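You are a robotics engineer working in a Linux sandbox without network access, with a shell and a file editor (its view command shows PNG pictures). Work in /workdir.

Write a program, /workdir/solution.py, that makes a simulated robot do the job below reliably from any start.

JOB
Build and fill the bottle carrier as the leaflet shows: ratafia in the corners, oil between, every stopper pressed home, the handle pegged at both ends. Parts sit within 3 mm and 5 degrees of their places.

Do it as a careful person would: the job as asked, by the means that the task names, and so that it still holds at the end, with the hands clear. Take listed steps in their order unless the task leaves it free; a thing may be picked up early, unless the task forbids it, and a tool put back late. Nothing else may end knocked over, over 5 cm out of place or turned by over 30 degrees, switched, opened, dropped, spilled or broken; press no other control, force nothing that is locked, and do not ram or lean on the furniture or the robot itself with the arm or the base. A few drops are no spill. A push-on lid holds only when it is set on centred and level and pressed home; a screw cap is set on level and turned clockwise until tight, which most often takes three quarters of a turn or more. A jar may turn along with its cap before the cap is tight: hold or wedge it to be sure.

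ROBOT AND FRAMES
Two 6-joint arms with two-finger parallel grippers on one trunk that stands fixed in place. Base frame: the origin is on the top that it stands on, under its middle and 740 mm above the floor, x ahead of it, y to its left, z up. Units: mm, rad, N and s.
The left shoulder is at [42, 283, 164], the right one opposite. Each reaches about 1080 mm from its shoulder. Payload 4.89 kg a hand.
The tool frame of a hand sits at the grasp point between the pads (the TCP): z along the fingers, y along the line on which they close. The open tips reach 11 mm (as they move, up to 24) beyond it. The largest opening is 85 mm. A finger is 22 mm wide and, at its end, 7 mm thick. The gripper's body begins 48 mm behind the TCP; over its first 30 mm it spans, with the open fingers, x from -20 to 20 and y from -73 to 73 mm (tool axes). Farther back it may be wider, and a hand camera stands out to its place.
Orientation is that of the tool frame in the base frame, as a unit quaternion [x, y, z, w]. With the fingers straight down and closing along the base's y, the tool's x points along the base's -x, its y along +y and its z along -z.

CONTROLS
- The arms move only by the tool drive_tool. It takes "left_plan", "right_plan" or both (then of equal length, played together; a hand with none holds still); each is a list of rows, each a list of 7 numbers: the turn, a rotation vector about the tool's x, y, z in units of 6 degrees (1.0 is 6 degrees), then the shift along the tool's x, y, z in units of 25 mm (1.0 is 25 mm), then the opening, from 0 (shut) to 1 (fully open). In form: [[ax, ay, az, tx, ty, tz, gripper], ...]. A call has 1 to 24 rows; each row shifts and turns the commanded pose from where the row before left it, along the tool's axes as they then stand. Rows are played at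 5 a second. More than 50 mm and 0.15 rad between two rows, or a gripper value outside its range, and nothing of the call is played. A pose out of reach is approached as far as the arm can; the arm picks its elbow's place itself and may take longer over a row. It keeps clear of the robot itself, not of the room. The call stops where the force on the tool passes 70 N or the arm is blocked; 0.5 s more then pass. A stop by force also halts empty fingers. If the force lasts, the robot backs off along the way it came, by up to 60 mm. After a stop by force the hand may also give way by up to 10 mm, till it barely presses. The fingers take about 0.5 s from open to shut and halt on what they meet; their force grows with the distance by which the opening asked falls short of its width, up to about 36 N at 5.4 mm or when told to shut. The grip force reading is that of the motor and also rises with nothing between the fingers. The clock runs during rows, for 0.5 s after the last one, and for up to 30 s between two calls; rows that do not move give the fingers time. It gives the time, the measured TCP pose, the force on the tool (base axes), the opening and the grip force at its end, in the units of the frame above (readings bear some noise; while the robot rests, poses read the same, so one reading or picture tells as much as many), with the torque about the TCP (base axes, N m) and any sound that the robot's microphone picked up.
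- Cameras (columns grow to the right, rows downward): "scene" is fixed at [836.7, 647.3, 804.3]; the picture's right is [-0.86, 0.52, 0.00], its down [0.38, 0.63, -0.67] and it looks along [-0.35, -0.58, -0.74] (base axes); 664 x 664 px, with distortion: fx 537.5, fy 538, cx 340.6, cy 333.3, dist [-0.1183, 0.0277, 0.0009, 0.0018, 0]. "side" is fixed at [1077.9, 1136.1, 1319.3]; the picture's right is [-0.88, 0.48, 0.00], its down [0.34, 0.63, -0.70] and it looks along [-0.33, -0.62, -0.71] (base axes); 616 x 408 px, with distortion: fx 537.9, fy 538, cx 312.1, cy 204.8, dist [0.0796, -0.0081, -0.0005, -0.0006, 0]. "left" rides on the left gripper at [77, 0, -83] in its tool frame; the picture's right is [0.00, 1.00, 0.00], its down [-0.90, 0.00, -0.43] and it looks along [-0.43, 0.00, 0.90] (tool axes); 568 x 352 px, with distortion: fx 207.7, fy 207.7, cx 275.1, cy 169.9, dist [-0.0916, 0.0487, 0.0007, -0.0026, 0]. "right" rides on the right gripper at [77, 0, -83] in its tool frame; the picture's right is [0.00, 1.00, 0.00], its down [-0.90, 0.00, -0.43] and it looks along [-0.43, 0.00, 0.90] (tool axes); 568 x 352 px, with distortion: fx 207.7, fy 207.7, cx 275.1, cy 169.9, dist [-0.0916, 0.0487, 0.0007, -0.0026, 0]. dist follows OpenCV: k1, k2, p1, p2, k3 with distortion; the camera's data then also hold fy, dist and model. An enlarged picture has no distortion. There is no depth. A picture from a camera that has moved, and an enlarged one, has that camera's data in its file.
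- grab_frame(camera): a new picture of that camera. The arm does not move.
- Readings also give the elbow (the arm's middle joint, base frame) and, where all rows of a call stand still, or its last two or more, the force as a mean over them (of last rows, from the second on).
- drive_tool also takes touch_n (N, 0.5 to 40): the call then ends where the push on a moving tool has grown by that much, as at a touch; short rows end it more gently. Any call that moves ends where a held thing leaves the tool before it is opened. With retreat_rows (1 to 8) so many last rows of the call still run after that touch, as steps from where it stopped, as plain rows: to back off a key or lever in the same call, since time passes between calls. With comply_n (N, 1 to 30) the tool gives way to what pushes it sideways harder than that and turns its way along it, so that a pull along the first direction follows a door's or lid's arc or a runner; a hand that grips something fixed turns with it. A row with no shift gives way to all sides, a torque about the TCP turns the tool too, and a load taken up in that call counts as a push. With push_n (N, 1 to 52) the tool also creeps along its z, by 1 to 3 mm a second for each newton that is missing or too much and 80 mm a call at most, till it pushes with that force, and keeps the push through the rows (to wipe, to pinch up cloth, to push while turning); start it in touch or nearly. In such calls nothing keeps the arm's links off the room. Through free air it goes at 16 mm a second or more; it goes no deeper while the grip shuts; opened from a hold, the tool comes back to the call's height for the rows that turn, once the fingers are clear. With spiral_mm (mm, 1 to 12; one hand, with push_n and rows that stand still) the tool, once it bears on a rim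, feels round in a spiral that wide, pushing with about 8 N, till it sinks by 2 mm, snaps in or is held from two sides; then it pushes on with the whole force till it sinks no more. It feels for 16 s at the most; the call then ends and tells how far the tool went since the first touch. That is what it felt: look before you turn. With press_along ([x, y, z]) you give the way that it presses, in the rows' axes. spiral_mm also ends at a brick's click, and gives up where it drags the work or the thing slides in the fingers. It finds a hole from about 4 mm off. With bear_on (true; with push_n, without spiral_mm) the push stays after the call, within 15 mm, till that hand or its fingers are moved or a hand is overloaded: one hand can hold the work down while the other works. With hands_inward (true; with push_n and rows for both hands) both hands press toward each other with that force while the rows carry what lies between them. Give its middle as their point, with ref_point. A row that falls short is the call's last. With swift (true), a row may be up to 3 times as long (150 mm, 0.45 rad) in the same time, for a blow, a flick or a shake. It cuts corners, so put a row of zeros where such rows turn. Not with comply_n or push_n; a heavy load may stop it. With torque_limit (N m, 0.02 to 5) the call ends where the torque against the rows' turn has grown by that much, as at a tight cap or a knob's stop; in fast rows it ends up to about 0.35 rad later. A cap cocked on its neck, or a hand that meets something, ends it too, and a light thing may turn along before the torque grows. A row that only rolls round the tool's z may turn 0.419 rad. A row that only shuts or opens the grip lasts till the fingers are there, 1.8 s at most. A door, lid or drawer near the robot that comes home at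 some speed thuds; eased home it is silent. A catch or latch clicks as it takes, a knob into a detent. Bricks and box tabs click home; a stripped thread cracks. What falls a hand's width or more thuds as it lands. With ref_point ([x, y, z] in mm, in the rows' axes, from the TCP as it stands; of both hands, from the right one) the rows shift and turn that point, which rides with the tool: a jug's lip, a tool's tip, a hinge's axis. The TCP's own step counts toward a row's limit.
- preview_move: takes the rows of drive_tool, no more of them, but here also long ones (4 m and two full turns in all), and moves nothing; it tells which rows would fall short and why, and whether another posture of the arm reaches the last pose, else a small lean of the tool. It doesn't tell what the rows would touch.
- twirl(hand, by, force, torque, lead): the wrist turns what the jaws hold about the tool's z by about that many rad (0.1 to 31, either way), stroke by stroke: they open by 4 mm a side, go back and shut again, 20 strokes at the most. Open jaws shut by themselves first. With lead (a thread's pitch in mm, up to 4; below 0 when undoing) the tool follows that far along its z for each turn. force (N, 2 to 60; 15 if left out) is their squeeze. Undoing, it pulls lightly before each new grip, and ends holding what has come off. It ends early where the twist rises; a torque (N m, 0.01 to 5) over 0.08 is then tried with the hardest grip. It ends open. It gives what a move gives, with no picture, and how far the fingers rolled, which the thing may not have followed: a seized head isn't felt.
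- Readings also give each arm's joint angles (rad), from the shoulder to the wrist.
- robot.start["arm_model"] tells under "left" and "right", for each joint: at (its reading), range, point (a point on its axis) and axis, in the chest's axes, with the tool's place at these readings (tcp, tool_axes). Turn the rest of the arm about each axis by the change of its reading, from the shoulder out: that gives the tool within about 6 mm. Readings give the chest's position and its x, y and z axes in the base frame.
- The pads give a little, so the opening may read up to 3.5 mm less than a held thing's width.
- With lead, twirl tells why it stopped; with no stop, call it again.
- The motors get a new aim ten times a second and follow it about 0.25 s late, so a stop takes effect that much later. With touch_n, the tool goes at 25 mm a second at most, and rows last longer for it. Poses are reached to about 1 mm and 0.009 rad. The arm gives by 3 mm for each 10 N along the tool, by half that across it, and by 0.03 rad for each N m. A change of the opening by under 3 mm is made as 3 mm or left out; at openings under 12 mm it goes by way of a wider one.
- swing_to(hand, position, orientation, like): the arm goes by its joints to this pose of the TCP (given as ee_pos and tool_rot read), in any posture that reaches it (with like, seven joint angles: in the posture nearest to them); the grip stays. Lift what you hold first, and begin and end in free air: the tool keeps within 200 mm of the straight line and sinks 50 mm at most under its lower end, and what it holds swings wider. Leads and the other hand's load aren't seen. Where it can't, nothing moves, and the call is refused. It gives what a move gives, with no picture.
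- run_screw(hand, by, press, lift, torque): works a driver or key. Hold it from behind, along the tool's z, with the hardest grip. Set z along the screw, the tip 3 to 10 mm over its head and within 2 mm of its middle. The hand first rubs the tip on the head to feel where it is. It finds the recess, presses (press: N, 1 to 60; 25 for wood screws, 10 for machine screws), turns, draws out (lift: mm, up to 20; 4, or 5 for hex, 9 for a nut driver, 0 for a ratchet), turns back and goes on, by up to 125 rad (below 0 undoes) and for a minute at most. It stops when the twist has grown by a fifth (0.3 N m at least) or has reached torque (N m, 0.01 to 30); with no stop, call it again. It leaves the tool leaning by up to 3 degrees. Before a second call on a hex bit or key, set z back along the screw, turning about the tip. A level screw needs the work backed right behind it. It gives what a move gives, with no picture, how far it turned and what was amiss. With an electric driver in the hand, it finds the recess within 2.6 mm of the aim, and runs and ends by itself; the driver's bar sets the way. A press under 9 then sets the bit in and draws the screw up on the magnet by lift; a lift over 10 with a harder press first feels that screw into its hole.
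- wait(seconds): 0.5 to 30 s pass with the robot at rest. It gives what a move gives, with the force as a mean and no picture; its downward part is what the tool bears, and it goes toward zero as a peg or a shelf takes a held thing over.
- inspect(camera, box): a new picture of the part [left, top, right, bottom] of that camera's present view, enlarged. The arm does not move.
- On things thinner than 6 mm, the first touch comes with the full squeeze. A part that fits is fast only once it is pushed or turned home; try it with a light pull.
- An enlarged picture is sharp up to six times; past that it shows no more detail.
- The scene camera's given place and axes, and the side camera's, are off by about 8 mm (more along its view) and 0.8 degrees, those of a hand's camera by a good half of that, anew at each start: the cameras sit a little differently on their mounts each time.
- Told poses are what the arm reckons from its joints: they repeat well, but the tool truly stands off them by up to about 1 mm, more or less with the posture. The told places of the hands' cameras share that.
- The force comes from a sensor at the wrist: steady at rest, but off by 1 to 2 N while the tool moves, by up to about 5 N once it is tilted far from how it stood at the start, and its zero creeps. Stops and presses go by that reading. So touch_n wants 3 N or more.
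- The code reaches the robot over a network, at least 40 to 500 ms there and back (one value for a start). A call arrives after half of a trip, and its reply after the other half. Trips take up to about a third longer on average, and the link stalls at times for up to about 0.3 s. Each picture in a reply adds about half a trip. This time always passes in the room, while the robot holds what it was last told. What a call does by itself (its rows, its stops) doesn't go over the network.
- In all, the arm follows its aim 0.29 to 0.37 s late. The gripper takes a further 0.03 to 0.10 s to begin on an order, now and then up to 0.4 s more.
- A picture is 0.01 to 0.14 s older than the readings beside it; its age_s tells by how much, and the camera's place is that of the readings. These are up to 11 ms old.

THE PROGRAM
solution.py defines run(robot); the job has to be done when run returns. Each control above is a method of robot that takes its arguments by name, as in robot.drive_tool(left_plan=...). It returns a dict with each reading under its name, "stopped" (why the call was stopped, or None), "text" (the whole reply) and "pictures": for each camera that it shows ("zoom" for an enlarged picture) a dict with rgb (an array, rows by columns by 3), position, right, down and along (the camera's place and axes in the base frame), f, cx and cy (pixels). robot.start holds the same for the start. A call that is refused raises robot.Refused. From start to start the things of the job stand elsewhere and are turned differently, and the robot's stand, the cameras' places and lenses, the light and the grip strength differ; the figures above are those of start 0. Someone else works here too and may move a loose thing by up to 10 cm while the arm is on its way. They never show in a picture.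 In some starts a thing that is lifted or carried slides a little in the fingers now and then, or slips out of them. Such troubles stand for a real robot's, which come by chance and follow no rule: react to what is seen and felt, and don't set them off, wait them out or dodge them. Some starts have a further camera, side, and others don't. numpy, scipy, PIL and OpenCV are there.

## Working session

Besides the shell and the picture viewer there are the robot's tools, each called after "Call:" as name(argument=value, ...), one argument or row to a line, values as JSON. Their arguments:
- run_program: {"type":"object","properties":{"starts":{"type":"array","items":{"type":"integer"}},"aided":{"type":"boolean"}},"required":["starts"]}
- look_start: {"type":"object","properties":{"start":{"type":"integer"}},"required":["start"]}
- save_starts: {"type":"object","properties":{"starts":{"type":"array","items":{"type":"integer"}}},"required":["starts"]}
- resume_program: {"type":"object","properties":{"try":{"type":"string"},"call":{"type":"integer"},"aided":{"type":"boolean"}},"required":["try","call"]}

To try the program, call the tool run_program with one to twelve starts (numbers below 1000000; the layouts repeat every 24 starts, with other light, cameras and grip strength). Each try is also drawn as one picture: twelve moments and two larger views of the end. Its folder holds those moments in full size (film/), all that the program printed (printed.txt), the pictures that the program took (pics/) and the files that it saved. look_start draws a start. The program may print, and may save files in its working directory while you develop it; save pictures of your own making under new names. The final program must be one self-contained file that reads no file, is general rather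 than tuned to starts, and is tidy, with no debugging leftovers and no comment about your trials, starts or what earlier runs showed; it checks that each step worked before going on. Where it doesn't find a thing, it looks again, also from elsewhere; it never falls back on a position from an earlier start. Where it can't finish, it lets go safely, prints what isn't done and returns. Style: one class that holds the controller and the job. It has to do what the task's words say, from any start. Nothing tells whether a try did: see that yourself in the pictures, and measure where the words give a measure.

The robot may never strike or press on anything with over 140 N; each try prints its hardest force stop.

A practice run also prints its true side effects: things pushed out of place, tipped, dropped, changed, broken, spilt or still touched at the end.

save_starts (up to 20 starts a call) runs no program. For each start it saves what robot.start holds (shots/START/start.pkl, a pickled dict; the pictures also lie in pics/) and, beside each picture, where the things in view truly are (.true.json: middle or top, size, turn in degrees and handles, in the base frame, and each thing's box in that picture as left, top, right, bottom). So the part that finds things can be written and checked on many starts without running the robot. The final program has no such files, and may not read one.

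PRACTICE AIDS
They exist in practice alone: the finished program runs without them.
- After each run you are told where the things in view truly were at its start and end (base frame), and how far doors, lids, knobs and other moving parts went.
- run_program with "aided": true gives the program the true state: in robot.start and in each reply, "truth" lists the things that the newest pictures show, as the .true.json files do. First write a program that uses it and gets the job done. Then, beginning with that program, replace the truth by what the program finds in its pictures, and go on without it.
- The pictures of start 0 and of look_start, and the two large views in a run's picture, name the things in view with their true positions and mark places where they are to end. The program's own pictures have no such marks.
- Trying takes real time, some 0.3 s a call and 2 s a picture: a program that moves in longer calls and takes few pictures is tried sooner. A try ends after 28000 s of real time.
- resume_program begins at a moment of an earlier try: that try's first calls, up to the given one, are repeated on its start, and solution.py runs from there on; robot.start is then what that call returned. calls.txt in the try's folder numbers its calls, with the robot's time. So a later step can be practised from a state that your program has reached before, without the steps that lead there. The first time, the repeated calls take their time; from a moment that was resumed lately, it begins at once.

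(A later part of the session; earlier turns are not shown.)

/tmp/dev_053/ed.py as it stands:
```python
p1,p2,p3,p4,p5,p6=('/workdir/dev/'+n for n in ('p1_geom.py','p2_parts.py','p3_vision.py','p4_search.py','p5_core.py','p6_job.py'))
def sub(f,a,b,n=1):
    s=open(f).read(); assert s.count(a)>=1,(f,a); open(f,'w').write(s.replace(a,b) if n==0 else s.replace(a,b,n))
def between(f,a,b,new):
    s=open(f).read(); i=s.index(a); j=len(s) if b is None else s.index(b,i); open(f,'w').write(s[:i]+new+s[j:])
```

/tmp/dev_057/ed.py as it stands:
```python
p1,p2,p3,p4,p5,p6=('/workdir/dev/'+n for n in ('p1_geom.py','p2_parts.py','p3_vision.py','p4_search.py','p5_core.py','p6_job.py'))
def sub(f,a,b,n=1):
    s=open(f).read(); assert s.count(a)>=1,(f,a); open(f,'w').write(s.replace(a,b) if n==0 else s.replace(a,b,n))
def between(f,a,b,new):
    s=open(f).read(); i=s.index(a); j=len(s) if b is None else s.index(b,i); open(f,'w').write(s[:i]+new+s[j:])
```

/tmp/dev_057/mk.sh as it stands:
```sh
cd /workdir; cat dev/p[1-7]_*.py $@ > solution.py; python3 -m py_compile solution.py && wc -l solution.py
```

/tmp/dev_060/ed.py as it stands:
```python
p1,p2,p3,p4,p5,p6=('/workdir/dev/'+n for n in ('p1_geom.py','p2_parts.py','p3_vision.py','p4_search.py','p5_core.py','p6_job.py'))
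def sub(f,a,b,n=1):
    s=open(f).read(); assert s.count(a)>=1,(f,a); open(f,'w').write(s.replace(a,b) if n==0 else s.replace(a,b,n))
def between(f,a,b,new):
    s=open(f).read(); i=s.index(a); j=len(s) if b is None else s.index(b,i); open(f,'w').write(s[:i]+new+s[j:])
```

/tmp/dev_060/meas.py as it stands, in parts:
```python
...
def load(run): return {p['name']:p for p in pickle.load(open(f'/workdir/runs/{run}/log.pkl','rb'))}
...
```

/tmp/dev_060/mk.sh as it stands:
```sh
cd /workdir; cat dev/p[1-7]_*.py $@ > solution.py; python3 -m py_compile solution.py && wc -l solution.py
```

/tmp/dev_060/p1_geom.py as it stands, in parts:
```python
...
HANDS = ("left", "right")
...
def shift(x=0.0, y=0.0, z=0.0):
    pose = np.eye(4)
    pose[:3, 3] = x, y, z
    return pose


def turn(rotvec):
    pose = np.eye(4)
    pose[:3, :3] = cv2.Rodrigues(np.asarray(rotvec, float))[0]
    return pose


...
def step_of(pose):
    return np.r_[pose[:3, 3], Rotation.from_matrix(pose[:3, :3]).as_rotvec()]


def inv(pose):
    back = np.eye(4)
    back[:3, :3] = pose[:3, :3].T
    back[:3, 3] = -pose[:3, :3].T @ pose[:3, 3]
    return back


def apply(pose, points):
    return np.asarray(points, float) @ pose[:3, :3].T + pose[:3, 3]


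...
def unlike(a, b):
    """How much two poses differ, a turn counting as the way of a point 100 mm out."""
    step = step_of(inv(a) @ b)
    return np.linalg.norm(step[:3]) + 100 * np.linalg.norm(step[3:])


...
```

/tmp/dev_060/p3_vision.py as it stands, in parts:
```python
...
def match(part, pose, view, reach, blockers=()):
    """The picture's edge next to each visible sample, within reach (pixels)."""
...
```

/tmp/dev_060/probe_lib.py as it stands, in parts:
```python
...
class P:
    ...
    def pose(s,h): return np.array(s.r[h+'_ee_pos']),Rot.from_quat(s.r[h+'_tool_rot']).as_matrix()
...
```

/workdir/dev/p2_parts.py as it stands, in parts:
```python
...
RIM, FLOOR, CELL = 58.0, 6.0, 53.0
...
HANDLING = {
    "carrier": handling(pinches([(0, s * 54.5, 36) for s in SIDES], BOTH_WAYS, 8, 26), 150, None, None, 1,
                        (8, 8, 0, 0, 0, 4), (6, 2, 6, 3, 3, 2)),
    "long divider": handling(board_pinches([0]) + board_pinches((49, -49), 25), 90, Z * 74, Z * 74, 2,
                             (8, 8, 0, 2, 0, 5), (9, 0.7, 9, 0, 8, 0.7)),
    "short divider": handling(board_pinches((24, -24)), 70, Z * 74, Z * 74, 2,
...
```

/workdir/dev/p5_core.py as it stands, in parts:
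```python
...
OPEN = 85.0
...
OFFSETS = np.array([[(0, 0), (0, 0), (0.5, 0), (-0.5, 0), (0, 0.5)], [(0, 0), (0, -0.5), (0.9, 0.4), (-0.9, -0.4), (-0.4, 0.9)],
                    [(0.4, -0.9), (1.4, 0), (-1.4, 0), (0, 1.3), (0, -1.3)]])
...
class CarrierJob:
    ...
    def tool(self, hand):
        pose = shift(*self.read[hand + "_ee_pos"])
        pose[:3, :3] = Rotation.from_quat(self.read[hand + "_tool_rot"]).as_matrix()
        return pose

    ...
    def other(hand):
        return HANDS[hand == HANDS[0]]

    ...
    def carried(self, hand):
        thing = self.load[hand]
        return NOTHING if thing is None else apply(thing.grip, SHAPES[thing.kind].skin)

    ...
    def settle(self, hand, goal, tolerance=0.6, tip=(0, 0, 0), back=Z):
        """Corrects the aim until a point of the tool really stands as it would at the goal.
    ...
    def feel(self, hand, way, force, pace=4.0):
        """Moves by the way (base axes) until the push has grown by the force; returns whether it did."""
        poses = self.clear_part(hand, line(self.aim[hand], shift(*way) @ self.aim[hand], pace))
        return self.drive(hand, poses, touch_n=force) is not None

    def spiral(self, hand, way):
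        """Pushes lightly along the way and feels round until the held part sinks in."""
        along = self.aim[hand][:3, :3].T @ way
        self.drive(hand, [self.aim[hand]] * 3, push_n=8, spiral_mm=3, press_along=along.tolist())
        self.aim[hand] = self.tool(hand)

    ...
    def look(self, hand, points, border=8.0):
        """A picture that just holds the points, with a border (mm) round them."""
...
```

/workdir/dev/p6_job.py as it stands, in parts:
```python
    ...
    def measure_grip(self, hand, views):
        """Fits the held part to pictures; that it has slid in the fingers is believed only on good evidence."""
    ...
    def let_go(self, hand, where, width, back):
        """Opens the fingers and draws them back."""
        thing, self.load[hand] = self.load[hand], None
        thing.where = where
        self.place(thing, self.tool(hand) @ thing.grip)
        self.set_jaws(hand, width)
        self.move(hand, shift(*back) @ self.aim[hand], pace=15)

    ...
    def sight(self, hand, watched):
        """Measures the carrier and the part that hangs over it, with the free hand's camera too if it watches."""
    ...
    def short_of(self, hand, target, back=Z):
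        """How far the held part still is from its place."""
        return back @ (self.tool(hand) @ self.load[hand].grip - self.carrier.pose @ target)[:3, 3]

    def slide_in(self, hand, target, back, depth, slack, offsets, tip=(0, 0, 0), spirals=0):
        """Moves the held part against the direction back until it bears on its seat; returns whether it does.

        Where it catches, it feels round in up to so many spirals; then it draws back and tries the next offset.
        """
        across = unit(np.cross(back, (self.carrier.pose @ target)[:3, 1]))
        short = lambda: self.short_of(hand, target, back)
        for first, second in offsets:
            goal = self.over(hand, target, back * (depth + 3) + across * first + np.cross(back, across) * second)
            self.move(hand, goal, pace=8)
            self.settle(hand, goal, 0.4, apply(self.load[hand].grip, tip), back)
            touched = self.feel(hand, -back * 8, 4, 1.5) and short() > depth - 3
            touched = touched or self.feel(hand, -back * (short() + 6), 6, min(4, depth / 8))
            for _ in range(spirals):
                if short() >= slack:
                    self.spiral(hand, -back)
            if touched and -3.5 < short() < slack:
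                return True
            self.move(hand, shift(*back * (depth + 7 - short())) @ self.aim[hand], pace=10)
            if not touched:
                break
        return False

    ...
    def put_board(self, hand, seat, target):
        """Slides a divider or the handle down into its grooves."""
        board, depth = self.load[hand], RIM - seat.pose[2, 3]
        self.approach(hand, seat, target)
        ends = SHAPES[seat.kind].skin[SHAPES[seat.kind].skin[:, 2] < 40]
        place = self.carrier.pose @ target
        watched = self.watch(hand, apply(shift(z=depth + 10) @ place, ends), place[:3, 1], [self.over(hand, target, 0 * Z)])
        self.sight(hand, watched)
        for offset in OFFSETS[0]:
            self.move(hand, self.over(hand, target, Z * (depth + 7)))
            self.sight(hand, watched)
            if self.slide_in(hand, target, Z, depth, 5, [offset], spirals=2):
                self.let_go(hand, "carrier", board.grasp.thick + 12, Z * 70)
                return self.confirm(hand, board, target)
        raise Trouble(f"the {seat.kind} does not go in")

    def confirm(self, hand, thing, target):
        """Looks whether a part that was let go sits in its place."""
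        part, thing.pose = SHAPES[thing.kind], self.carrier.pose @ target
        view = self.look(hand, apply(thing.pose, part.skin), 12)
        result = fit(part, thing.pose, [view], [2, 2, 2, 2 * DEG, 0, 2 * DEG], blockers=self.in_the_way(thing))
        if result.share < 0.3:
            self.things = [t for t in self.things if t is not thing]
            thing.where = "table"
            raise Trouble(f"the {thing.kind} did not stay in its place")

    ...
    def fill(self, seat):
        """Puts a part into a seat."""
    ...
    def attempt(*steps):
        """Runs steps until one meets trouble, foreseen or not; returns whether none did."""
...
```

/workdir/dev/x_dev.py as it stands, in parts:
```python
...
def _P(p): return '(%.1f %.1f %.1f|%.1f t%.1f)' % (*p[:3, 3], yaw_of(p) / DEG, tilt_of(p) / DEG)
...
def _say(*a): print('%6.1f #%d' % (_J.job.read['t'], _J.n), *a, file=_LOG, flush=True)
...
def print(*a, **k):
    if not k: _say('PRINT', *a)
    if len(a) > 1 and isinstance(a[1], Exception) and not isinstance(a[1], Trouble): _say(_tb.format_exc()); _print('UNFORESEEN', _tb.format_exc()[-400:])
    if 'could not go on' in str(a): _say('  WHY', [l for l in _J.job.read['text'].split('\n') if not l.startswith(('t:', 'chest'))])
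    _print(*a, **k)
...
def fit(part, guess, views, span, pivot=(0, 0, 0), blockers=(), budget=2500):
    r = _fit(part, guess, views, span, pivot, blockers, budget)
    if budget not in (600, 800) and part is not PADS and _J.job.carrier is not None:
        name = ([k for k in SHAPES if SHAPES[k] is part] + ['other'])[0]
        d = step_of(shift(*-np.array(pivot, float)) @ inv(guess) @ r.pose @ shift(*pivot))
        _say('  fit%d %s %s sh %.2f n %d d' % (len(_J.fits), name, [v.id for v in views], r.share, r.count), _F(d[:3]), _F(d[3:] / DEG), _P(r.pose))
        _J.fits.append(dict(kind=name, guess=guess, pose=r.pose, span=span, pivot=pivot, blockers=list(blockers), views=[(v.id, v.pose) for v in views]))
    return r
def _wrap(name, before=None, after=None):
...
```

View /tmp/m.png

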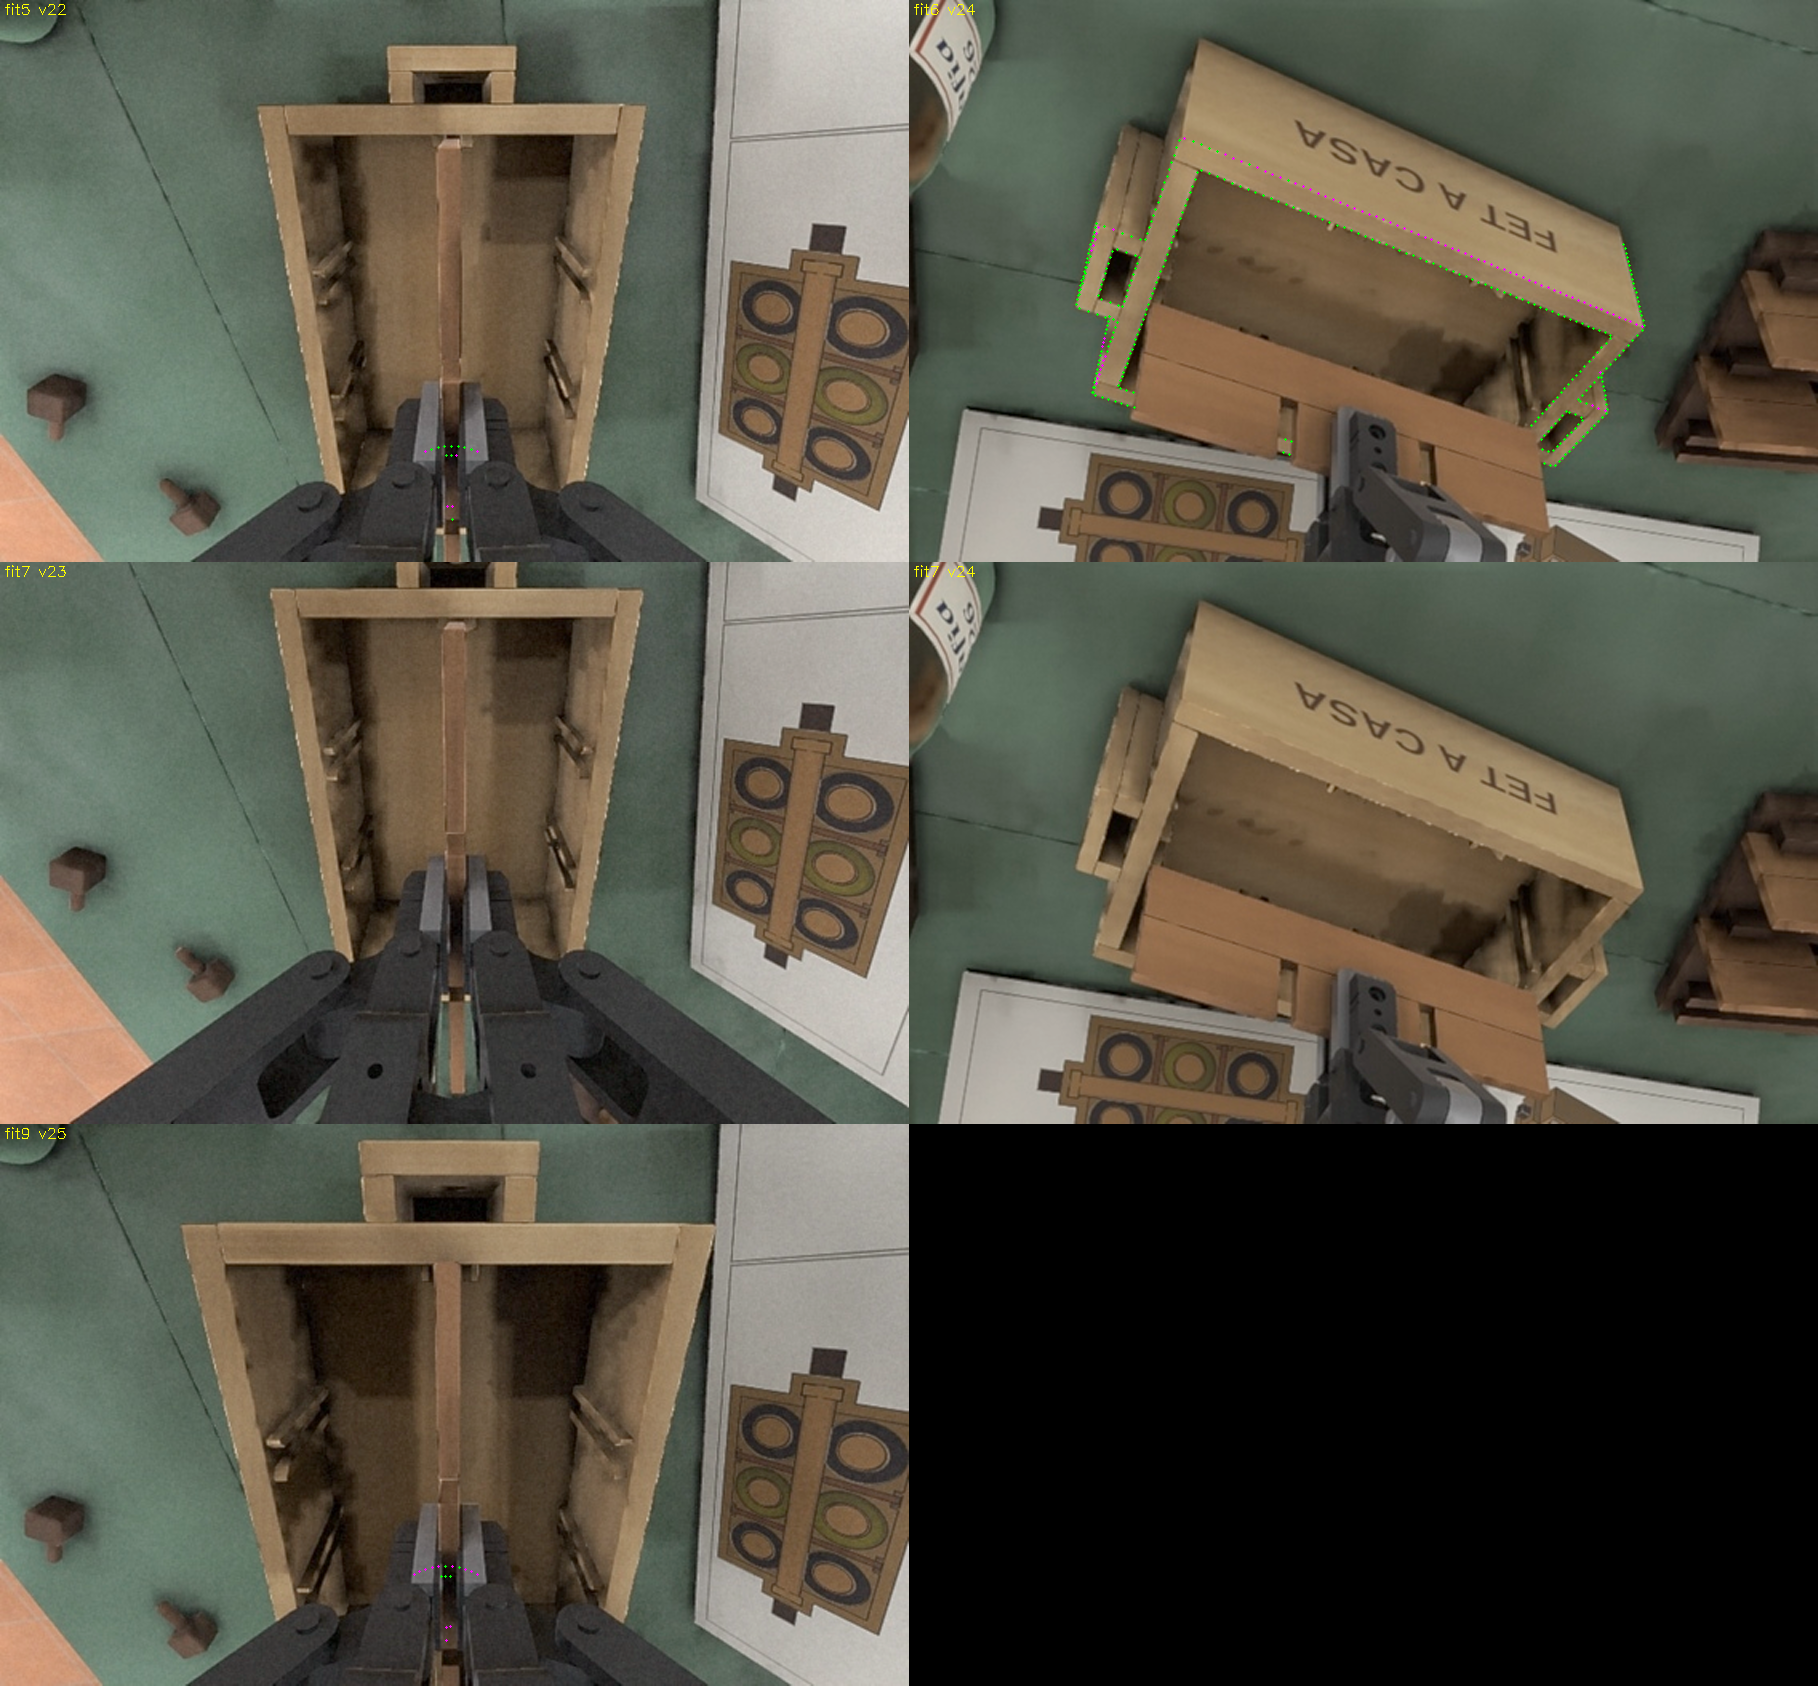

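```bash
cd /workdir && cat > /tmp/st.py <<'EOF'
import glob,re,sys,collections
C=collections.Counter(); 
for f in sorted(glob.glob('/workdir/runs/0[3-9]*/log.txt')):
    run=f.split('/')[-2]
    if int(run[:3])<int(sys.argv[1]): continue
    kind=None; ev=[]
    for l in open(f):
        m=re.search(r'PICK \w+ ([a-z ]+) \(',l)
        if m: kind=m[1]; ev=[]
        m=re.search(r'SPIRAL.*first touch: \[(.*?)\]',l)
        if m: ev.append('S['+m[1].replace(' ','')+']')
        elif 'SPIRAL' in l: ev.append('S?')
        m=re.search(r'slide_in (\w+) short (\S+)',l)
        if m:
            C[kind,m[1],len(ev)]+=1
            if kind in('long divider','short divider','handle') and (ev or m[1]=='False'): print(run,kind,*ev,m[1],m[2])
            ev=[]
for k in sorted(C,key=str): print(k,C[k])
EOF
python3 /tmp/st.py 30
```

```text
033_start49 short divider S[-1.3,-3.0,-1.1] True 0.63
033_start58 long divider S[0.1,3.5,-24.3] S[-0.1,2.9,-0.5] S[0.1,2.5,-12.1] S[-3.1,0.3,-0.2] False 56.04
033_start58 long divider S[-0.4,2.5,-17.1] S[-2.8,-0.3,0.1] S[1.1,1.7,-10.9] S[-3.3,0.0,-0.1] False 55.81
033_start63 short divider S[0.7,-2.8,-0.4] True 0.16
033_start63 short divider S[-0.2,-0.5,-23.8] S[-0.4,-0.1,-23.7] True 1.23
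036_start73 long divider S[-0.8,2.9,-1.6] True -1.62
036_start73 short divider S[0.4,0.3,-24.3] True 1.25
036_start73 short divider S[-2.6,-1.2,-0.6] True 4.65
036_start87 short divider S[3.5,0.9,-0.5] True -0.61
037_start35 short divider S[-3.0,-0.4,-0.5] True -0.31
037_start38 short divider S[0.7,0.5,-49.0] True 0.18
037_start38 short divider S[-1.3,0.5,-25.2] S[3.1,0.8,-23.0] True 0.02
037_start40 short divider S[-2.9,-0.6,-0.3] True 1.09
037_start40 short divider S[-1.6,2.8,-0.4] True -0.08
037_start42 short divider S[-2.9,0.2,-1.0] True 0.31
039_start135 handle S[-6.1,-1.6,-0.1] True 2.19
039_start44 long divider S[-0.4,-0.4,-49.9] True -0.03
039_start45 short divider S[-3.3,-0.3,-0.6] True -1.01
039_start47 short divider S[-2.3,-0.8,-13.0] S[-1.2,1.6,-5.2] S[0.3,-0.3,-9.4] S[1.6,-0.7,-18.3] True -0.40
045_start13 short divider S[-3.0,-1.0,-0.2] True -0.41
047_start144 long divider S[-0.6,0.0,-49.8] True -0.32
047_start67 handle S[1.8,-4.2,0.0] True 0.89
047_start68 long divider S[-0.5,-1.3,-18.7] S[-3.1,0.8,-6.2] S[0.1,0.2,-9.3] S[0.0,2.7,0.2] False 56.50
047_start68 short divider S[-0.6,3.1,-0.3] True -0.55
047_start68 handle S[1.4,1.9,-0.8] S[0.3,-0.5,-1.0] S[1.6,-1.2,-0.9] S[-5.6,1.2,-1.7] False 49.95
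047_start68 handle S[1.6,-0.9,-1.0] S[-1.5,2.0,-1.4] S[-1.0,-1.4,-1.1] S[1.5,1.3,-0.8] False 50.20
047_start68 handle S[1.2,-1.6,-1.7] S[-1.7,-0.3,-1.3] S[4.9,5.9,-1.2] S[-0.4,2.5,-0.3] False 50.36
047_start68 handle S[-0.3,0.4,-1.4] S[-0.8,-4.0,-5.2] S[0.3,1.3,-3.6] S[0.8,-1.2,-2.0] False 50.36
047_start68 handle S[-5.9,-5.4,-4.0] S[3.0,-0.2,0.2] S[1.0,0.9,-10.0] S[0.6,2.5,-5.8] False 50.37
047_start68 handle S[0.0,2.4,-0.8] S[0.6,-2.8,-0.7] S[-2.9,-1.0,-1.4] S[-1.8,0.9,-2.7] False 51.99
047_start68 handle S[3.1,4.0,-5.3] S[-2.4,9.8,-6.5] True -0.32
047_start71 long divider S[0.5,3.3,-1.7] True -2.10
047_start71 short divider S[-0.6,-0.6,-26.7] S[-0.3,3.2,-9.9] S[0.4,-0.3,-23.1] S[-2.0,3.0,-9.7] False 58.67
047_start71 short divider S[-0.9,-2.3,-1.2] True -0.79
047_start71 handle S[-0.6,1.5,-1.3] True -0.88
047_start97 short divider S[-0.3,-0.4,-48.9] True -0.07
053_start169 long divider S[-3.2,-0.2,-1.0] True -1.76
053_start170 short divider S[-0.3,0.6,-23.6] True 1.32
053_start175 short divider S[0.1,-1.1,-49.4] True -0.79
053_start183 short divider S[-0.5,-0.1,-18.2] S[2.2,2.2,-13.1] False 59.29
053_start183 short divider S[-1.0,0.1,-14.5] S[0.1,-1.2,-11.7] False 58.04
053_start183 short divider S[-0.7,0.2,-21.4] S[4.9,-0.7,-17.5] False 59.16
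053_start185 short divider S[0.1,-0.6,-49.3] True 0.17
053_start187 short divider S[0.2,3.3,-0.6] True -0.01
054_start171 short divider S[-0.9,2.7,-0.3] True -0.31
054_start171 handle S[-2.5,1.9,-0.3] True 0.51
054_start172 long divider S[-2.8,0.9,-3.6] S[-2.3,-1.3,-3.0] False 56.18
054_start173 long divider S[-1.0,0.1,-49.5] True -0.36
054_start174 handle S[-3.7,2.1,-0.7] True 1.59
057_start180 long divider S[0.0,3.1,-1.1] True -1.59
057_start181 short divider S[0.1,2.9,-0.4] True -0.87
057_start182 long divider S[-2.7,-0.1,-1.5] True -0.52
057_start182 short divider S[-1.0,0.2,-24.3] True 1.73
057_start184 short divider S[-0.3,0.0,-49.2] True -0.24
057_start189 long divider S[0.3,2.2,-23.5] S[-3.2,-0.3,-0.4] False 57.22
057_start189 long divider S[-0.2,0.4,-13.8] S[-2.7,2.7,-0.5] False 57.46
057_start189 handle S[-0.1,-0.3,-1.0] True -0.74
057_start190 short divider S[-3.4,-0.3,-0.6] True 0.51
061_start195 short divider S[-2.8,-1.3,-0.2] True 0.18
062_start201 long divider S[-0.6,-0.2,-27.9] S[2.5,0.2,-2.8] False 56.29
062_start203 short divider S[-0.5,3.3,-0.5] True 0.37
062_start203 handle S[-4.3,-0.4,-0.4] True 0.30
062_start206 short divider S[-0.2,1.6,-24.4] True -0.09
062_start207 short divider S[3.3,0.5,-0.3] True 0.94
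('bottle', 'False', 0) 12
('bottle', 'True', 0) 448
('cork', 'True', 0) 425
('handle', 'False', 4) 6
('handle', 'True', 0) 61
('handle', 'True', 1) 7
('handle', 'True', 2) 1
('long divider', 'False', 2) 4
('long divider', 'False', 4) 3
('long divider', 'True', 0) 67
('long divider', 'True', 1) 8
('peg', 'False', 0) 1
('peg', 'True', 0) 136
('short divider', 'False', 2) 3
('short divider', 'False', 4) 1
('short divider', 'True', 0) 119
('short divider', 'True', 1) 28
('short divider', 'True', 2) 2
('short divider', 'True', 4) 1
```

```bash
cd /workdir && for r in 057_start189 054_start172 053_start183; do echo == $r; grep -B7 -A5 "slide_in False" runs/$r/log.txt | grep -v "EXTRA\|SPIRAL\|CHECK\|carrier" | sed -e "s/'press_along.*\]}//" -e 's/stopped in row.*//' | cut -c1-150 | head -24; done
```

```text
== 057_start189
 147.8 #56   drive right {'touch_n': 6} w None -> 4.8 (467.4 -84.9 94.6|-94.7 t27.2) F [1.7 0.3 2.2] 
 154.7 #57   drive right {'push_n': 8, 'spiral_mm': 3,  w None -> 5.3 (468.0 -82.8 69.0|-94.3 t19.1) F [2.0 1.1 1.4] 
 172.4 #58   drive right {'push_n': 8, 'spiral_mm': 3,  w None -> 5.3 (464.9 -83.1 68.3|-93.2 t19.4) F [3.5 -3.1 8.9]  
 175.2 #59   slide_in False short 57.22
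 177.4 #61   fit9 other [25] sh 0.90 n 189 d [0.7 1.7 0.0] [0.0 0.0 -0.6] (468.5 -46.0 0.0|84.7 t0.0)
 177.4 #63   fit11 other [26, 27] sh 0.37 n 117 d [-0.8 -0.2 2.5] [-0.0 -3.3 -0.4] (470.5 -44.7 69.6|85.2 t3.5)
 177.4 #63   fit12 other [26, 27] sh 0.89 n 268 d [-2.6 -0.3 2.5] [-0.0 -11.8 -0.4] (470.8 -41.3 76.9|85.2 t12.0)
 185.7 #66   settle [0.1 0.6 -0.0] [0.32 -0.32 0.16] [-0.22 -0.05 -0.06]
 187.9 #67   drive right {'touch_n': 4} w None -> 4.8 (464.7 -79.0 106.0|-95.0 t39.1) F [2.2 1.4 2.1] 
 200.6 #68   drive right {'push_n': 8, 'spiral_mm': 3,  w None -> 4.8 (465.2 -79.1 65.9|-95.0 t34.5) F [1.6 0.5 2.9] 
 218.2 #69   drive right {'push_n': 8, 'spiral_mm': 3,  w None -> 4.8 (462.5 -76.4 65.1|-95.8 t34.2) F [-0.8 0.5 9.7]  
 221.0 #70   slide_in False short 57.46
 223.0 #72   fit13 other [28] sh 0.95 n 178 d [1.5 1.2 0.0] [0.0 0.0 -1.2] (467.4 -44.4 0.0|83.5 t0.0)
 223.0 #74   fit15 other [29, 30] sh 0.32 n 79 d [-2.1 -0.2 0.8] [-0.0 -2.6 -0.4] (469.1 -46.4 66.3|84.9 t2.3)
 223.0 #74   fit16 other [29, 30] sh 0.39 n 83 d [1.5 -0.0 4.7] [-0.0 -9.6 0.2] (468.9 -38.5 75.8|85.6 t9.3)
 223.0 #74   fit17 other [29, 30] sh 0.93 n 181 d [0.2 -0.0 2.2] [-0.0 -16.3 0.3] (469.0 -36.5 79.2|85.8 t16.0)
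== 054_start172
 132.7 #59   drive right {'touch_n': 6} w None -> 4.8 (433.1 -58.7 84.6|-113.3 t16.1) F [0.6 -0.2 -1.2] 
 150.1 #60   drive right {'push_n': 8, 'spiral_mm': 3,  w None -> 4.8 (430.1 -57.8 79.8|-114.0 t15.8) F [-2.4 -3.7 8.9]  
 167.1 #61   drive right {'push_n': 8, 'spiral_mm': 3,  w None -> 5.2 (427.8 -59.1 76.8|-114.2 t15.9) F [1.3 -3.6 7.3]  
 169.7 #62   slide_in False short 56.18
 171.5 #64   fit9 other [25] sh 0.21 n 97 d [-1.1 1.7 0.0] [0.0 0.0 1.6] (433.1 -54.8 0.0|68.3 t0.0)
 171.5 #64   fit10 other [25] sh 0.21 n 95 d [-0.5 2.3 -0.2] [0.0 0.0 -1.5] (432.8 -53.9 -0.2|65.3 t0.0)
 189.8 #68   drive left {} w 85.0 -> 85.3 (430.1 264.7 430.1|-60.3 t0.3) F [0.0 -0.5 -0.1]  
== 053_start183
 345.0 #153   drive left {'touch_n': 4} w None -> 4.8 (187.6 -27.1 106.9|-179.4 t1.3) F [-0.2 -0.3 0.4] 
 349.3 #154   drive left {'push_n': 8, 'spiral_mm': 3,  w None -> 4.8 (187.1 -27.3 87.4|-179.3 t1.3) F [0.1 0.1 0.7] 
 360.1 #155   drive left {'push_n': 8, 'spiral_mm': 3,  w None -> 4.8 (189.1 -25.0 74.0|-178.9 t0.7) F [0.1 0.2 -1.1] 
 362.7 #156   slide_in False short 59.29
 364.5 #158   fit31 other [55] sh 0.89 n 384 d [2.6 -1.7 0.0] [0.0 0.0 1.0] (212.8 2.0 0.0|91.1 t0.0)
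 364.5 #160   fit33 other [56, 57] sh 0.81 n 268 d [0.2 -0.3 0.2] [-0.0 2.0 -0.0] (211.7 -27.5 66.3|-179.9 t2.1)
 364.5 #160   fit34 other [56, 57] sh 0.80 n 266 d [0.2 -0.3 0.1] [0.0 2.1 -0.0] (211.8 -27.5 66.3|-179.9 t2.1)
 367.4 #161   settle  [-0.09 -0.08 0.98] [0.09 0.22 -0.15]
 369.5 #162   drive left {'touch_n': 4} w None -> 4.8 (190.6 -25.2 106.4|-178.9 t0.8) F [-0.5 -0.3 0.6] 
 373.6 #163   drive left {'push_n': 8, 'spiral_mm': 3,  w None -> 4.8 (188.9 -25.3 90.5|-178.1 t0.3) F [0.0 -0.1 1.0] 
 390.9 #164   drive left {'push_n': 8, 'spiral_mm': 3,  w None -> 5.2 (189.5 -26.5 78.8|-178.5 t0.3) F [1.8 0.5 3.4]  
 393.3 #165   slide_in False short 58.04
 395.1 #167   fit35 other [58] sh 0.92 n 389 d [-1.2 0.5 0.0] [0.0 0.0 -0.0] (212.3 0.8 0.0|91.1 t0.0)
 395.1 #169   fit37 other [59, 60] sh 0.86 n 283 d [0.0 0.2 0.4] [0.0 1.3 0.3] (213.4 -24.4 65.0|-178.7 t1.5)
 395.1 #169   fit38 other [59, 60] sh 0.86 n 283 d [0.1 0.3 0.4] [0.0 1.3 0.2] (213.4 -24.4 65.0|-178.7 t1.5)
 404.4 #174   settle [-0.2 0.7 -0.6][0.4 -0.5 0.2][-0.5 0.5 -0.2] [-0.48 0.51 -0.03] [0.10 0.16 0.12]
 406.4 #175   drive left {'touch_n': 4} w None -> 4.8 (191.1 -25.8 106.1|-178.8 t2.6) F [0.0 0.2 0.4] 
 410.8 #176   drive left {'push_n': 8, 'spiral_mm': 3,  w None -> 4.8 (190.0 -25.9 83.2|-178.5 t2.1) F [0.1 0.2 0.0] 
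 423.4 #177   drive left {'push_n': 8, 'spiral_mm': 3,  w None -> 4.8 (195.0 -26.4 65.8|-178.3 t2.8) F [0.3 0.0 1.0] 
 426.0 #178   slide_in False short 59.16
 427.8 #180   fit39 other [61] sh 0.90 n 371 d [-0.1 -5.0 0.0] [0.0 0.0 0.8] (217.3 0.7 0.0|91.8 t0.0)
 427.8 #182   fit41 other [62, 63] sh 0.82 n 270 d [-0.0 -0.1 1.3] [-0.0 1.2 -0.0] (214.1 -25.7 66.5|-178.9 t1.2)
 427.8 #182   fit42 other [62, 63] sh 0.82 n 270 d [0.0 -0.1 1.4] [-0.0 1.2 -0.1] (214.1 -25.7 66.5|-178.9 t1.2)
 432.2 #184   settle  [-0.00 0.15 0.16] [-0.09 0.23 -0.00]
```

```bash
cd /workdir && rm -rf /tmp/dev_062 && cp -r dev /tmp/dev_062 && cat > /tmp/e.py <<'EOF'
exec(open('/workdir/dev/ed.py').read())
sub(p6,'tip=(0, 0, 0), spirals=0):','tip=(0, 0, 0), remedies=()):')
sub(p6,'Where it catches, it feels round in up to so many spirals; then it draws back and tries the next offset.','Where it catches, the remedies are tried in turn; then it draws back and tries the next offset.')
sub(p6,'''            for _ in range(spirals):
                if short() >= slack:
                    self.spiral(hand, -back)
''','''            for remedy in remedies:
                if short() >= slack:
                    remedy()
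''')
sub(p6,'''        self.sight(hand, watched)
        for offset in OFFSETS[0]:''','''        self.sight(hand, watched)
        remedies = [lambda: self.spiral(hand, -Z)] + [lambda: self.unwedge(hand, target, depth)] * watched
        for offset in OFFSETS[0]:''')
sub(p6,'[offset], spirals=2):','[offset], remedies=2 * remedies):')
sub(p6,'''    def confirm(self''','''    def unwedge(self, hand, target, depth):
        """Sets a part upright that has tilted part way down its grooves, and moves it on. The free hand watches."""
        board, inside = self.load[hand], depth - self.short_of(hand, target)
        if inside > 6:
            self.measure_grip(hand, [self.look(self.other(hand), apply(self.tool(hand), self.carried(hand)), 12)])
            middle = board.grip @ shift(z=inside / 2)
            tilt = step_of(inv(self.tool(hand) @ middle) @ self.carrier.pose @ target)[4]
            self.settle(hand, self.tool(hand) @ middle @ turn(Y * tilt) @ inv(middle), 1.0, middle[:3, 3])
            self.feel(hand, -Z * (self.short_of(hand, target) + 6), 6)

    def confirm(self''')
EOF
python3 /tmp/e.py && cat dev/res.py && for r in 062_start201 057_start189 054_start172; do grep -m3 -n "CHECK\|PICK" runs/$r/log.txt | cut -c1-80;  grep "CHECK" runs/$r/log.txt | head -8 | tr '\n' ' '; echo; done; grep CHECK runs/053_start183/log.txt | head -14 | tr '\n' ' '
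```

```text
# usage: res.py RUN CALL [extra files]: builds solution.py that resumes from that checkpoint
import sys,glob,pickle,zlib,base64,os,numpy as np
D=pickle.load(open(glob.glob(f'/workdir/runs/{sys.argv[1]}*/dev.pkl')[0],'rb')); n=int(sys.argv[2])
if n in D.get('checks',{}): z=D['checks'][n]
else:
    print('final state used; checks:',list(D.get('checks',{})))
    st={k:v for k,v in D['job'].items() if k!='read'}
    for h in st['lens']: st['lens'][h]['rgb']=np.zeros(st['lens'][h]['rgb'].shape,'u1')
    z=zlib.compress(pickle.dumps(st))
open('/tmp/x_res.py','w').write(f'_RESUME = ({n}, {base64.b64encode(z)!r})\n')
os.system('sh /workdir/dev/mk.sh dev/x_dev.py /tmp/x_res.py '+' '.join(sys.argv[3:]))
1:   0.0 #0 CHECK
15:  63.6 #33 CHECK
16:  63.6 #33 CHECK
   0.0 #0 CHECK   63.6 #33 CHECK   63.6 #33 CHECK   63.6 #33 CHECK   90.4 #40 CHECK  142.4 #58 CHECK  186.4 #74 CHECK  186.4 #74 CHECK 
1:   0.0 #0 CHECK
15:  77.1 #33 CHECK
16:  77.1 #33 CHECK
   0.0 #0 CHECK   77.1 #33 CHECK   77.1 #33 CHECK   77.1 #33 CHECK  119.9 #43 CHECK  240.8 #81 CHECK  276.9 #90 CHECK  316.8 #108 CHECK 
1:   0.0 #0 CHECK
15:  65.8 #33 CHECK
16:  65.8 #33 CHECK
   0.0 #0 CHECK   65.8 #33 CHECK   65.8 #33 CHECK   65.8 #33 CHECK   97.2 #41 CHECK  171.5 #64 CHECK  216.1 #80 CHECK  216.1 #80 CHECK 
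   0.0 #0 CHECK  137.3 #59 CHECK  137.3 #59 CHECK  165.8 #66 CHECK  178.4 #72 CHECK  206.6 #84 CHECK  238.2 #101 CHECK  264.4 #111 CHECK  296.1 #129 CHECK  320.9 #139 CHECK  442.0 #189 CHECK  465.4 #198 CHECK  495.7 #214 CHECK  525.6 #225 CHECK 
```

```bash
cd /workdir && cat > /tmp/one.py <<'EOF'
def _patch(j):
    def work():
        j.attempt(lambda: j.fill(next(s for s in j.seats if s.part is None)))
    j.work = work
_wrap('unwedge', before=lambda s, h, t, d: _say('  UNWEDGE from', _P(s.tool(h)), s.short_of(h, t)), after=lambda s, r, h, t, d: _say('  UNWEDGE to', _P(s.tool(h)), s.short_of(h, t)))
EOF
python3 dev/res.py 062_start201 40 /tmp/one.py
```

```text
2218 solution.py
```

Call:
resume_program(
  try="062_start201",
  call=40,
)

```text
start 201: the program ran to its end; ended at 132 s after 21 calls; force stops 0; side effects: none; picture: runs/063_start201/film.png
truly, at the start (base frame, mm): wooden bottle carrier middle [430.0, -53.0, 29.0], turned 80.0 degrees; long divider middle [391.0, -261.0, 37.0], turned 98.0 degrees; short divider middle [480.0, -248.0, 37.0], turned 98.0 degrees; short divider middle [436.0, -255.0, 37.0], turned 98.0 degrees; small ratafia bottle middle [572.0, -212.0, 63.0], turned 102.0 degrees; small oil bottle middle [612.0, -281.0, 63.0], turned 76.0 degrees; small ratafia bottle middle [593.0, -378.0, 63.0], turned 117.0 degrees; small ratafia bottle middle [494.0, 105.0, 63.0], turned -11.0 degrees; small oil bottle middle [587.0, 241.0, 63.0], turned -145.0 degrees; small ratafia bottle middle [475.0, 249.0, 63.0], turned 93.0 degrees; carrier handle middle [429.0, 368.0, 100.0], turned -175.0 degrees; handle peg middle [656.0, -30.0, 9.0], turned -124.0 degrees; handle peg middle [618.0, 45.0, 9.0],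 turned 106.0 degrees; cork stopper middle [404.0, 140.0, 21.0], turned 86.0 degrees; cork stopper middle [407.0, 188.0, 21.0], turned 86.0 degrees; cork stopper middle [410.0, 235.0, 21.0], turned 86.0 degrees
truly, at the end (base frame, mm): wooden bottle carrier middle [430.0, -53.0, 29.0], turned 80.0 degrees; long divider middle [430.0, -53.0, 31.0], turned -100.0 degrees; short divider middle [480.0, -248.0, 37.0], turned 98.0 degrees; short divider middle [436.0, -255.0, 37.0], turned 98.0 degrees; small ratafia bottle middle [572.0, -212.0, 63.0], turned 102.0 degrees; small oil bottle middle [612.0, -281.0, 63.0], turned 76.0 degrees; small ratafia bottle middle [593.0, -378.0, 63.0], turned 117.0 degrees; small ratafia bottle middle [494.0, 105.0, 63.0], turned -11.0 degrees; small oil bottle middle [587.0, 241.0, 63.0], turned -145.0 degrees; small ratafia bottle middle [475.0, 249.0, 63.0], turned 93.0 degrees; carrier handle middle [429.0, 368.0, 100.0], turned -175.0 degrees; handle peg middle [656.0, -30.0, 9.0], turned -124.0 degrees; handle peg middle [618.0, 45.0, 9.0], turned 106.0 degrees; cork stopper middle [404.0, 140.0, 21.0], turned 86.0 degrees; cork stopper middle [407.0, 188.0, 21.0], turned 86.0 degrees; cork stopper middle [410.0, 235.0, 21.0], turned 86.0 degrees
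```

```bash
cd /workdir && cat > /tmp/lg.sh <<'EOF'
d=$(ls -d /workdir/runs/* | tail -1); echo $d; grep -v "EXTRA\|SPIRAL\|CHECK\|carrier\| watch" $d/log.txt | sed -e "s/'press_along.*\]}//" -e 's/stopped in row.*/STOP/' | cut -c1-140 | tail -${1:-22}
EOF
sh /tmp/lg.sh
```

```text
/workdir/runs/063_start201
 110.3 #44   drive left {} w 85.0 -> 85.2 (558.7 -20.1 283.3|14.8 t29.9) F [-0.1 0.1 0.1]  
 110.3 #45   fit0 other [0] sh 0.92 n 325 d [-0.4 -0.1 0.0] [0.0 0.0 0.1] (430.4 -54.1 0.0|79.9 t0.0)
 110.3 #47   fit2 other [1, 2] sh 0.80 n 366 d [0.9 0.1 0.4] [-0.0 0.1 0.3] (430.3 -54.2 80.5|-100.1 t0.2)
 110.3 #47   fit3 other [1, 2] sh 0.80 n 364 d [0.9 0.1 0.4] [-0.0 0.2 0.2] (430.3 -54.2 80.5|-100.1 t0.2)
 113.3 #49   fit4 other [3] sh 0.94 n 312 d [-0.1 0.3 0.0] [0.0 0.0 -0.0] (430.0 -54.1 0.0|79.9 t0.0)
 113.3 #51   fit6 other [4, 5] sh 0.85 n 382 d [-0.2 -0.0 0.3] [0.0 -0.7 0.1] (430.2 -54.0 65.3|-100.3 t0.5)
 113.3 #51   fit7 other [4, 5] sh 0.83 n 375 d [-0.2 -0.1 0.2] [-0.0 -0.7 0.1] (430.1 -54.0 65.3|-100.3 t0.5)
 122.6 #56   settle [0.7 -0.1 0.3][0.1 0.5 0.0][0.4 -0.1 0.1] [0.37 -0.08 -0.37] [0.01 0.05 0.07]
 124.6 #57   drive right {'touch_n': 4} w None -> 4.8 (429.9 -53.8 102.4|-100.4 t0.7) F [0.0 0.2 0.2]  
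 128.2 #58   drive right {'touch_n': 6} w None -> 4.8 (430.1 -53.2 56.1|-100.4 t0.6) F [-0.7 0.5 1.4] STOP
 128.2 #58   slide_in True short 0.63
 129.8 #59   drive right {} w 17 -> 16.8 (430.1 -53.2 56.1|-100.4 t0.6) F [-0.8 0.4 0.6]  
 132.3 #61   fit8 long divider [6] sh 0.99 n 274 d [-0.4 -0.6 0.2] [-0.6 0.0 -0.3] (429.5 -53.6 6.2|-100.5 t0.6)
```

```bash
cd /workdir && cat > /tmp/jam.py <<'EOF'
# jam.py RUN CHECK CALL
import sys,pickle,base64,os,re,numpy as np
run,chk,call=sys.argv[1],int(sys.argv[2]),int(sys.argv[3])
D=pickle.load(open(f'/workdir/runs/{run}/dev.pkl','rb'))
ids=[int(m[2]) for m in (re.match(r'\s*\S+ #(\d+)\s+fit(\d+) ',l) for l in open(f'/workdir/runs/{run}/log.txt')) if m and int(m[1])<=call]
car=[D['fits'][k] for k in ids if D['fits'][k]['kind']=='other' and abs(D['fits'][k]['pose'][2,3])<1][-1]
g=D['fits'][ids[-1]]; tool=D['views'][g['views'][0][0]]['tool']
open('/tmp/x_res.py','w').write(f'''_RESUME = ({call}, {base64.b64encode(D['checks'][chk])!r})
def _patch(j):
    hand=[h for h in HANDS if j.load[h]][0]; b=j.load[hand]
    j.aim={{h:j.tool(h) for h in HANDS}}; j.jaws[j.other(hand)]=OPEN
    j.carrier.pose=np.array({car['pose'].tolist()}); b.grip=np.array({(np.linalg.inv(tool)@g['pose']).tolist()})
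    seat=next(s for s in j.seats if s.part is None)
    target=min((seat.pose@t for t in HANDLING[seat.kind].turns),key=lambda t:unlike(j.carrier.pose@t,j.tool(hand)@b.grip))
    def work():
        depth=RIM-seat.pose[2,3]
        for r in (lambda: j.unwedge(hand,target,depth), lambda: j.spiral(hand,-Z), lambda: j.unwedge(hand,target,depth)):
            if j.short_of(hand,target)>=5: r()
        print('short',j.short_of(hand,target))
        j.let_go(hand,'carrier',17,Z*70); j.confirm(hand,b,target)
    j.work=work
_wrap('unwedge', before=lambda s, h, t, d: _say('  UNWEDGE from', _P(s.tool(h)), s.short_of(h, t)), after=lambda s, r, h, t, d: _say('  UNWEDGE to', _P(s.tool(h)), s.short_of(h, t)))
''')
os.system('sh /workdir/dev/mk.sh dev/x_dev.py /tmp/x_res.py')
EOF
python3 /tmp/jam.py 062_start201 40 54
```

```text
2227 solution.py
```

Call:
resume_program(
  try="062_start201",
  call=54,
)

```text
start 201: the program ran to its end; ended at 131 s after 7 calls; force stops 0; side effects: none; picture: runs/064_start201/film.png
truly, at the start (base frame, mm): wooden bottle carrier middle [430.0, -53.0, 29.0], turned 80.0 degrees; long divider middle [391.0, -261.0, 37.0], turned 98.0 degrees; short divider middle [480.0, -248.0, 37.0], turned 98.0 degrees; short divider middle [436.0, -255.0, 37.0], turned 98.0 degrees; small ratafia bottle middle [572.0, -212.0, 63.0], turned 102.0 degrees; small oil bottle middle [612.0, -281.0, 63.0], turned 76.0 degrees; small ratafia bottle middle [593.0, -378.0, 63.0], turned 117.0 degrees; small ratafia bottle middle [494.0, 105.0, 63.0], turned -11.0 degrees; small oil bottle middle [587.0, 241.0, 63.0], turned -145.0 degrees; small ratafia bottle middle [475.0, 249.0, 63.0], turned 93.0 degrees; carrier handle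 middle [429.0, 368.0, 100.0], turned -175.0 degrees; handle peg middle [656.0, -30.0, 9.0], turned -124.0 degrees; handle peg middle [618.0, 45.0, 9.0], turned 106.0 degrees; cork stopper middle [404.0, 140.0, 21.0], turned 86.0 degrees; cork stopper middle [407.0, 188.0, 21.0], turned 86.0 degrees; cork stopper middle [410.0, 235.0, 21.0], turned 86.0 degrees
truly, at the end (base frame, mm): wooden bottle carrier middle [430.0, -53.0, 29.0], turned 80.0 degrees; long divider middle [430.0, -53.0, 31.0], turned -100.0 degrees; short divider middle [480.0, -248.0, 37.0], turned 98.0 degrees; short divider middle [436.0, -255.0, 37.0], turned 98.0 degrees; small ratafia bottle middle [572.0, -212.0, 63.0], turned 102.0 degrees; small oil bottle middle [612.0, -281.0, 63.0], turned 76.0 degrees; small ratafia bottle middle [593.0, -378.0, 63.0], turned 117.0 degrees; small ratafia bottle middle [494.0, 105.0, 63.0], turned -11.0 degrees; small oil bottle middle [587.0, 241.0, 63.0], turned -145.0 degrees; small ratafia bottle middle [475.0, 249.0, 63.0], turned 93.0 degrees; carrier handle middle [429.0, 368.0, 100.0], turned -175.0 degrees; handle peg middle [656.0, -30.0, 9.0], turned -124.0 degrees; handle peg middle [618.0, 45.0, 9.0], turned 106.0 degrees; cork stopper middle [404.0, 140.0, 21.0], turned 86.0 degrees; cork stopper middle [407.0, 188.0, 21.0], turned 86.0 degrees; cork stopper middle [410.0, 235.0, 21.0], turned 86.0 degrees
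short -0.40406276182599754
```

```bash
cd /workdir && sh /tmp/lg.sh; python3 /tmp/jam.py 057_start189 43 57
```

```text
/workdir/runs/064_start201
 120.7 #54   UNWEDGE from (430.0 -53.6 77.0|-100.2 t0.8) 20.9074877419213
 120.7 #55   fit0 other [0] sh 0.67 n 192 d [0.0 -0.2 -0.2] [-0.0 2.3 0.3] (429.7 -52.2 26.7|-99.9 t2.7)
 120.7 #55   fit1 other [0] sh 0.65 n 186 d [0.0 -0.2 -0.3] [0.0 2.4 0.2] (429.7 -52.1 26.6|-100.0 t2.9)
 124.3 #57   settle [-0.8 0.3 1.5] [0.44 -0.47 -1.37] [-0.26 -0.17 -0.08]
 126.5 #58   drive right {'touch_n': 6} w None -> 4.8 (429.7 -51.6 55.9|-100.4 t2.4) F [0.3 0.3 1.7] STOP
 126.5 #58   UNWEDGE to (429.7 -51.6 55.9|-100.4 t2.4) -0.40406276182599754
 126.5 #58 PRINT short -0.40406276182599754
 128.1 #59   drive right {} w 17 -> 16.8 (429.6 -51.6 55.9|-100.4 t2.4) F [0.2 0.1 0.6]  
 130.7 #61   fit2 long divider [1] sh 0.99 n 284 d [-0.3 0.0 -0.1] [0.4 -0.0 -0.1] (430.3 -53.7 5.9|-100.2 t0.4)
2227 solution.py
```

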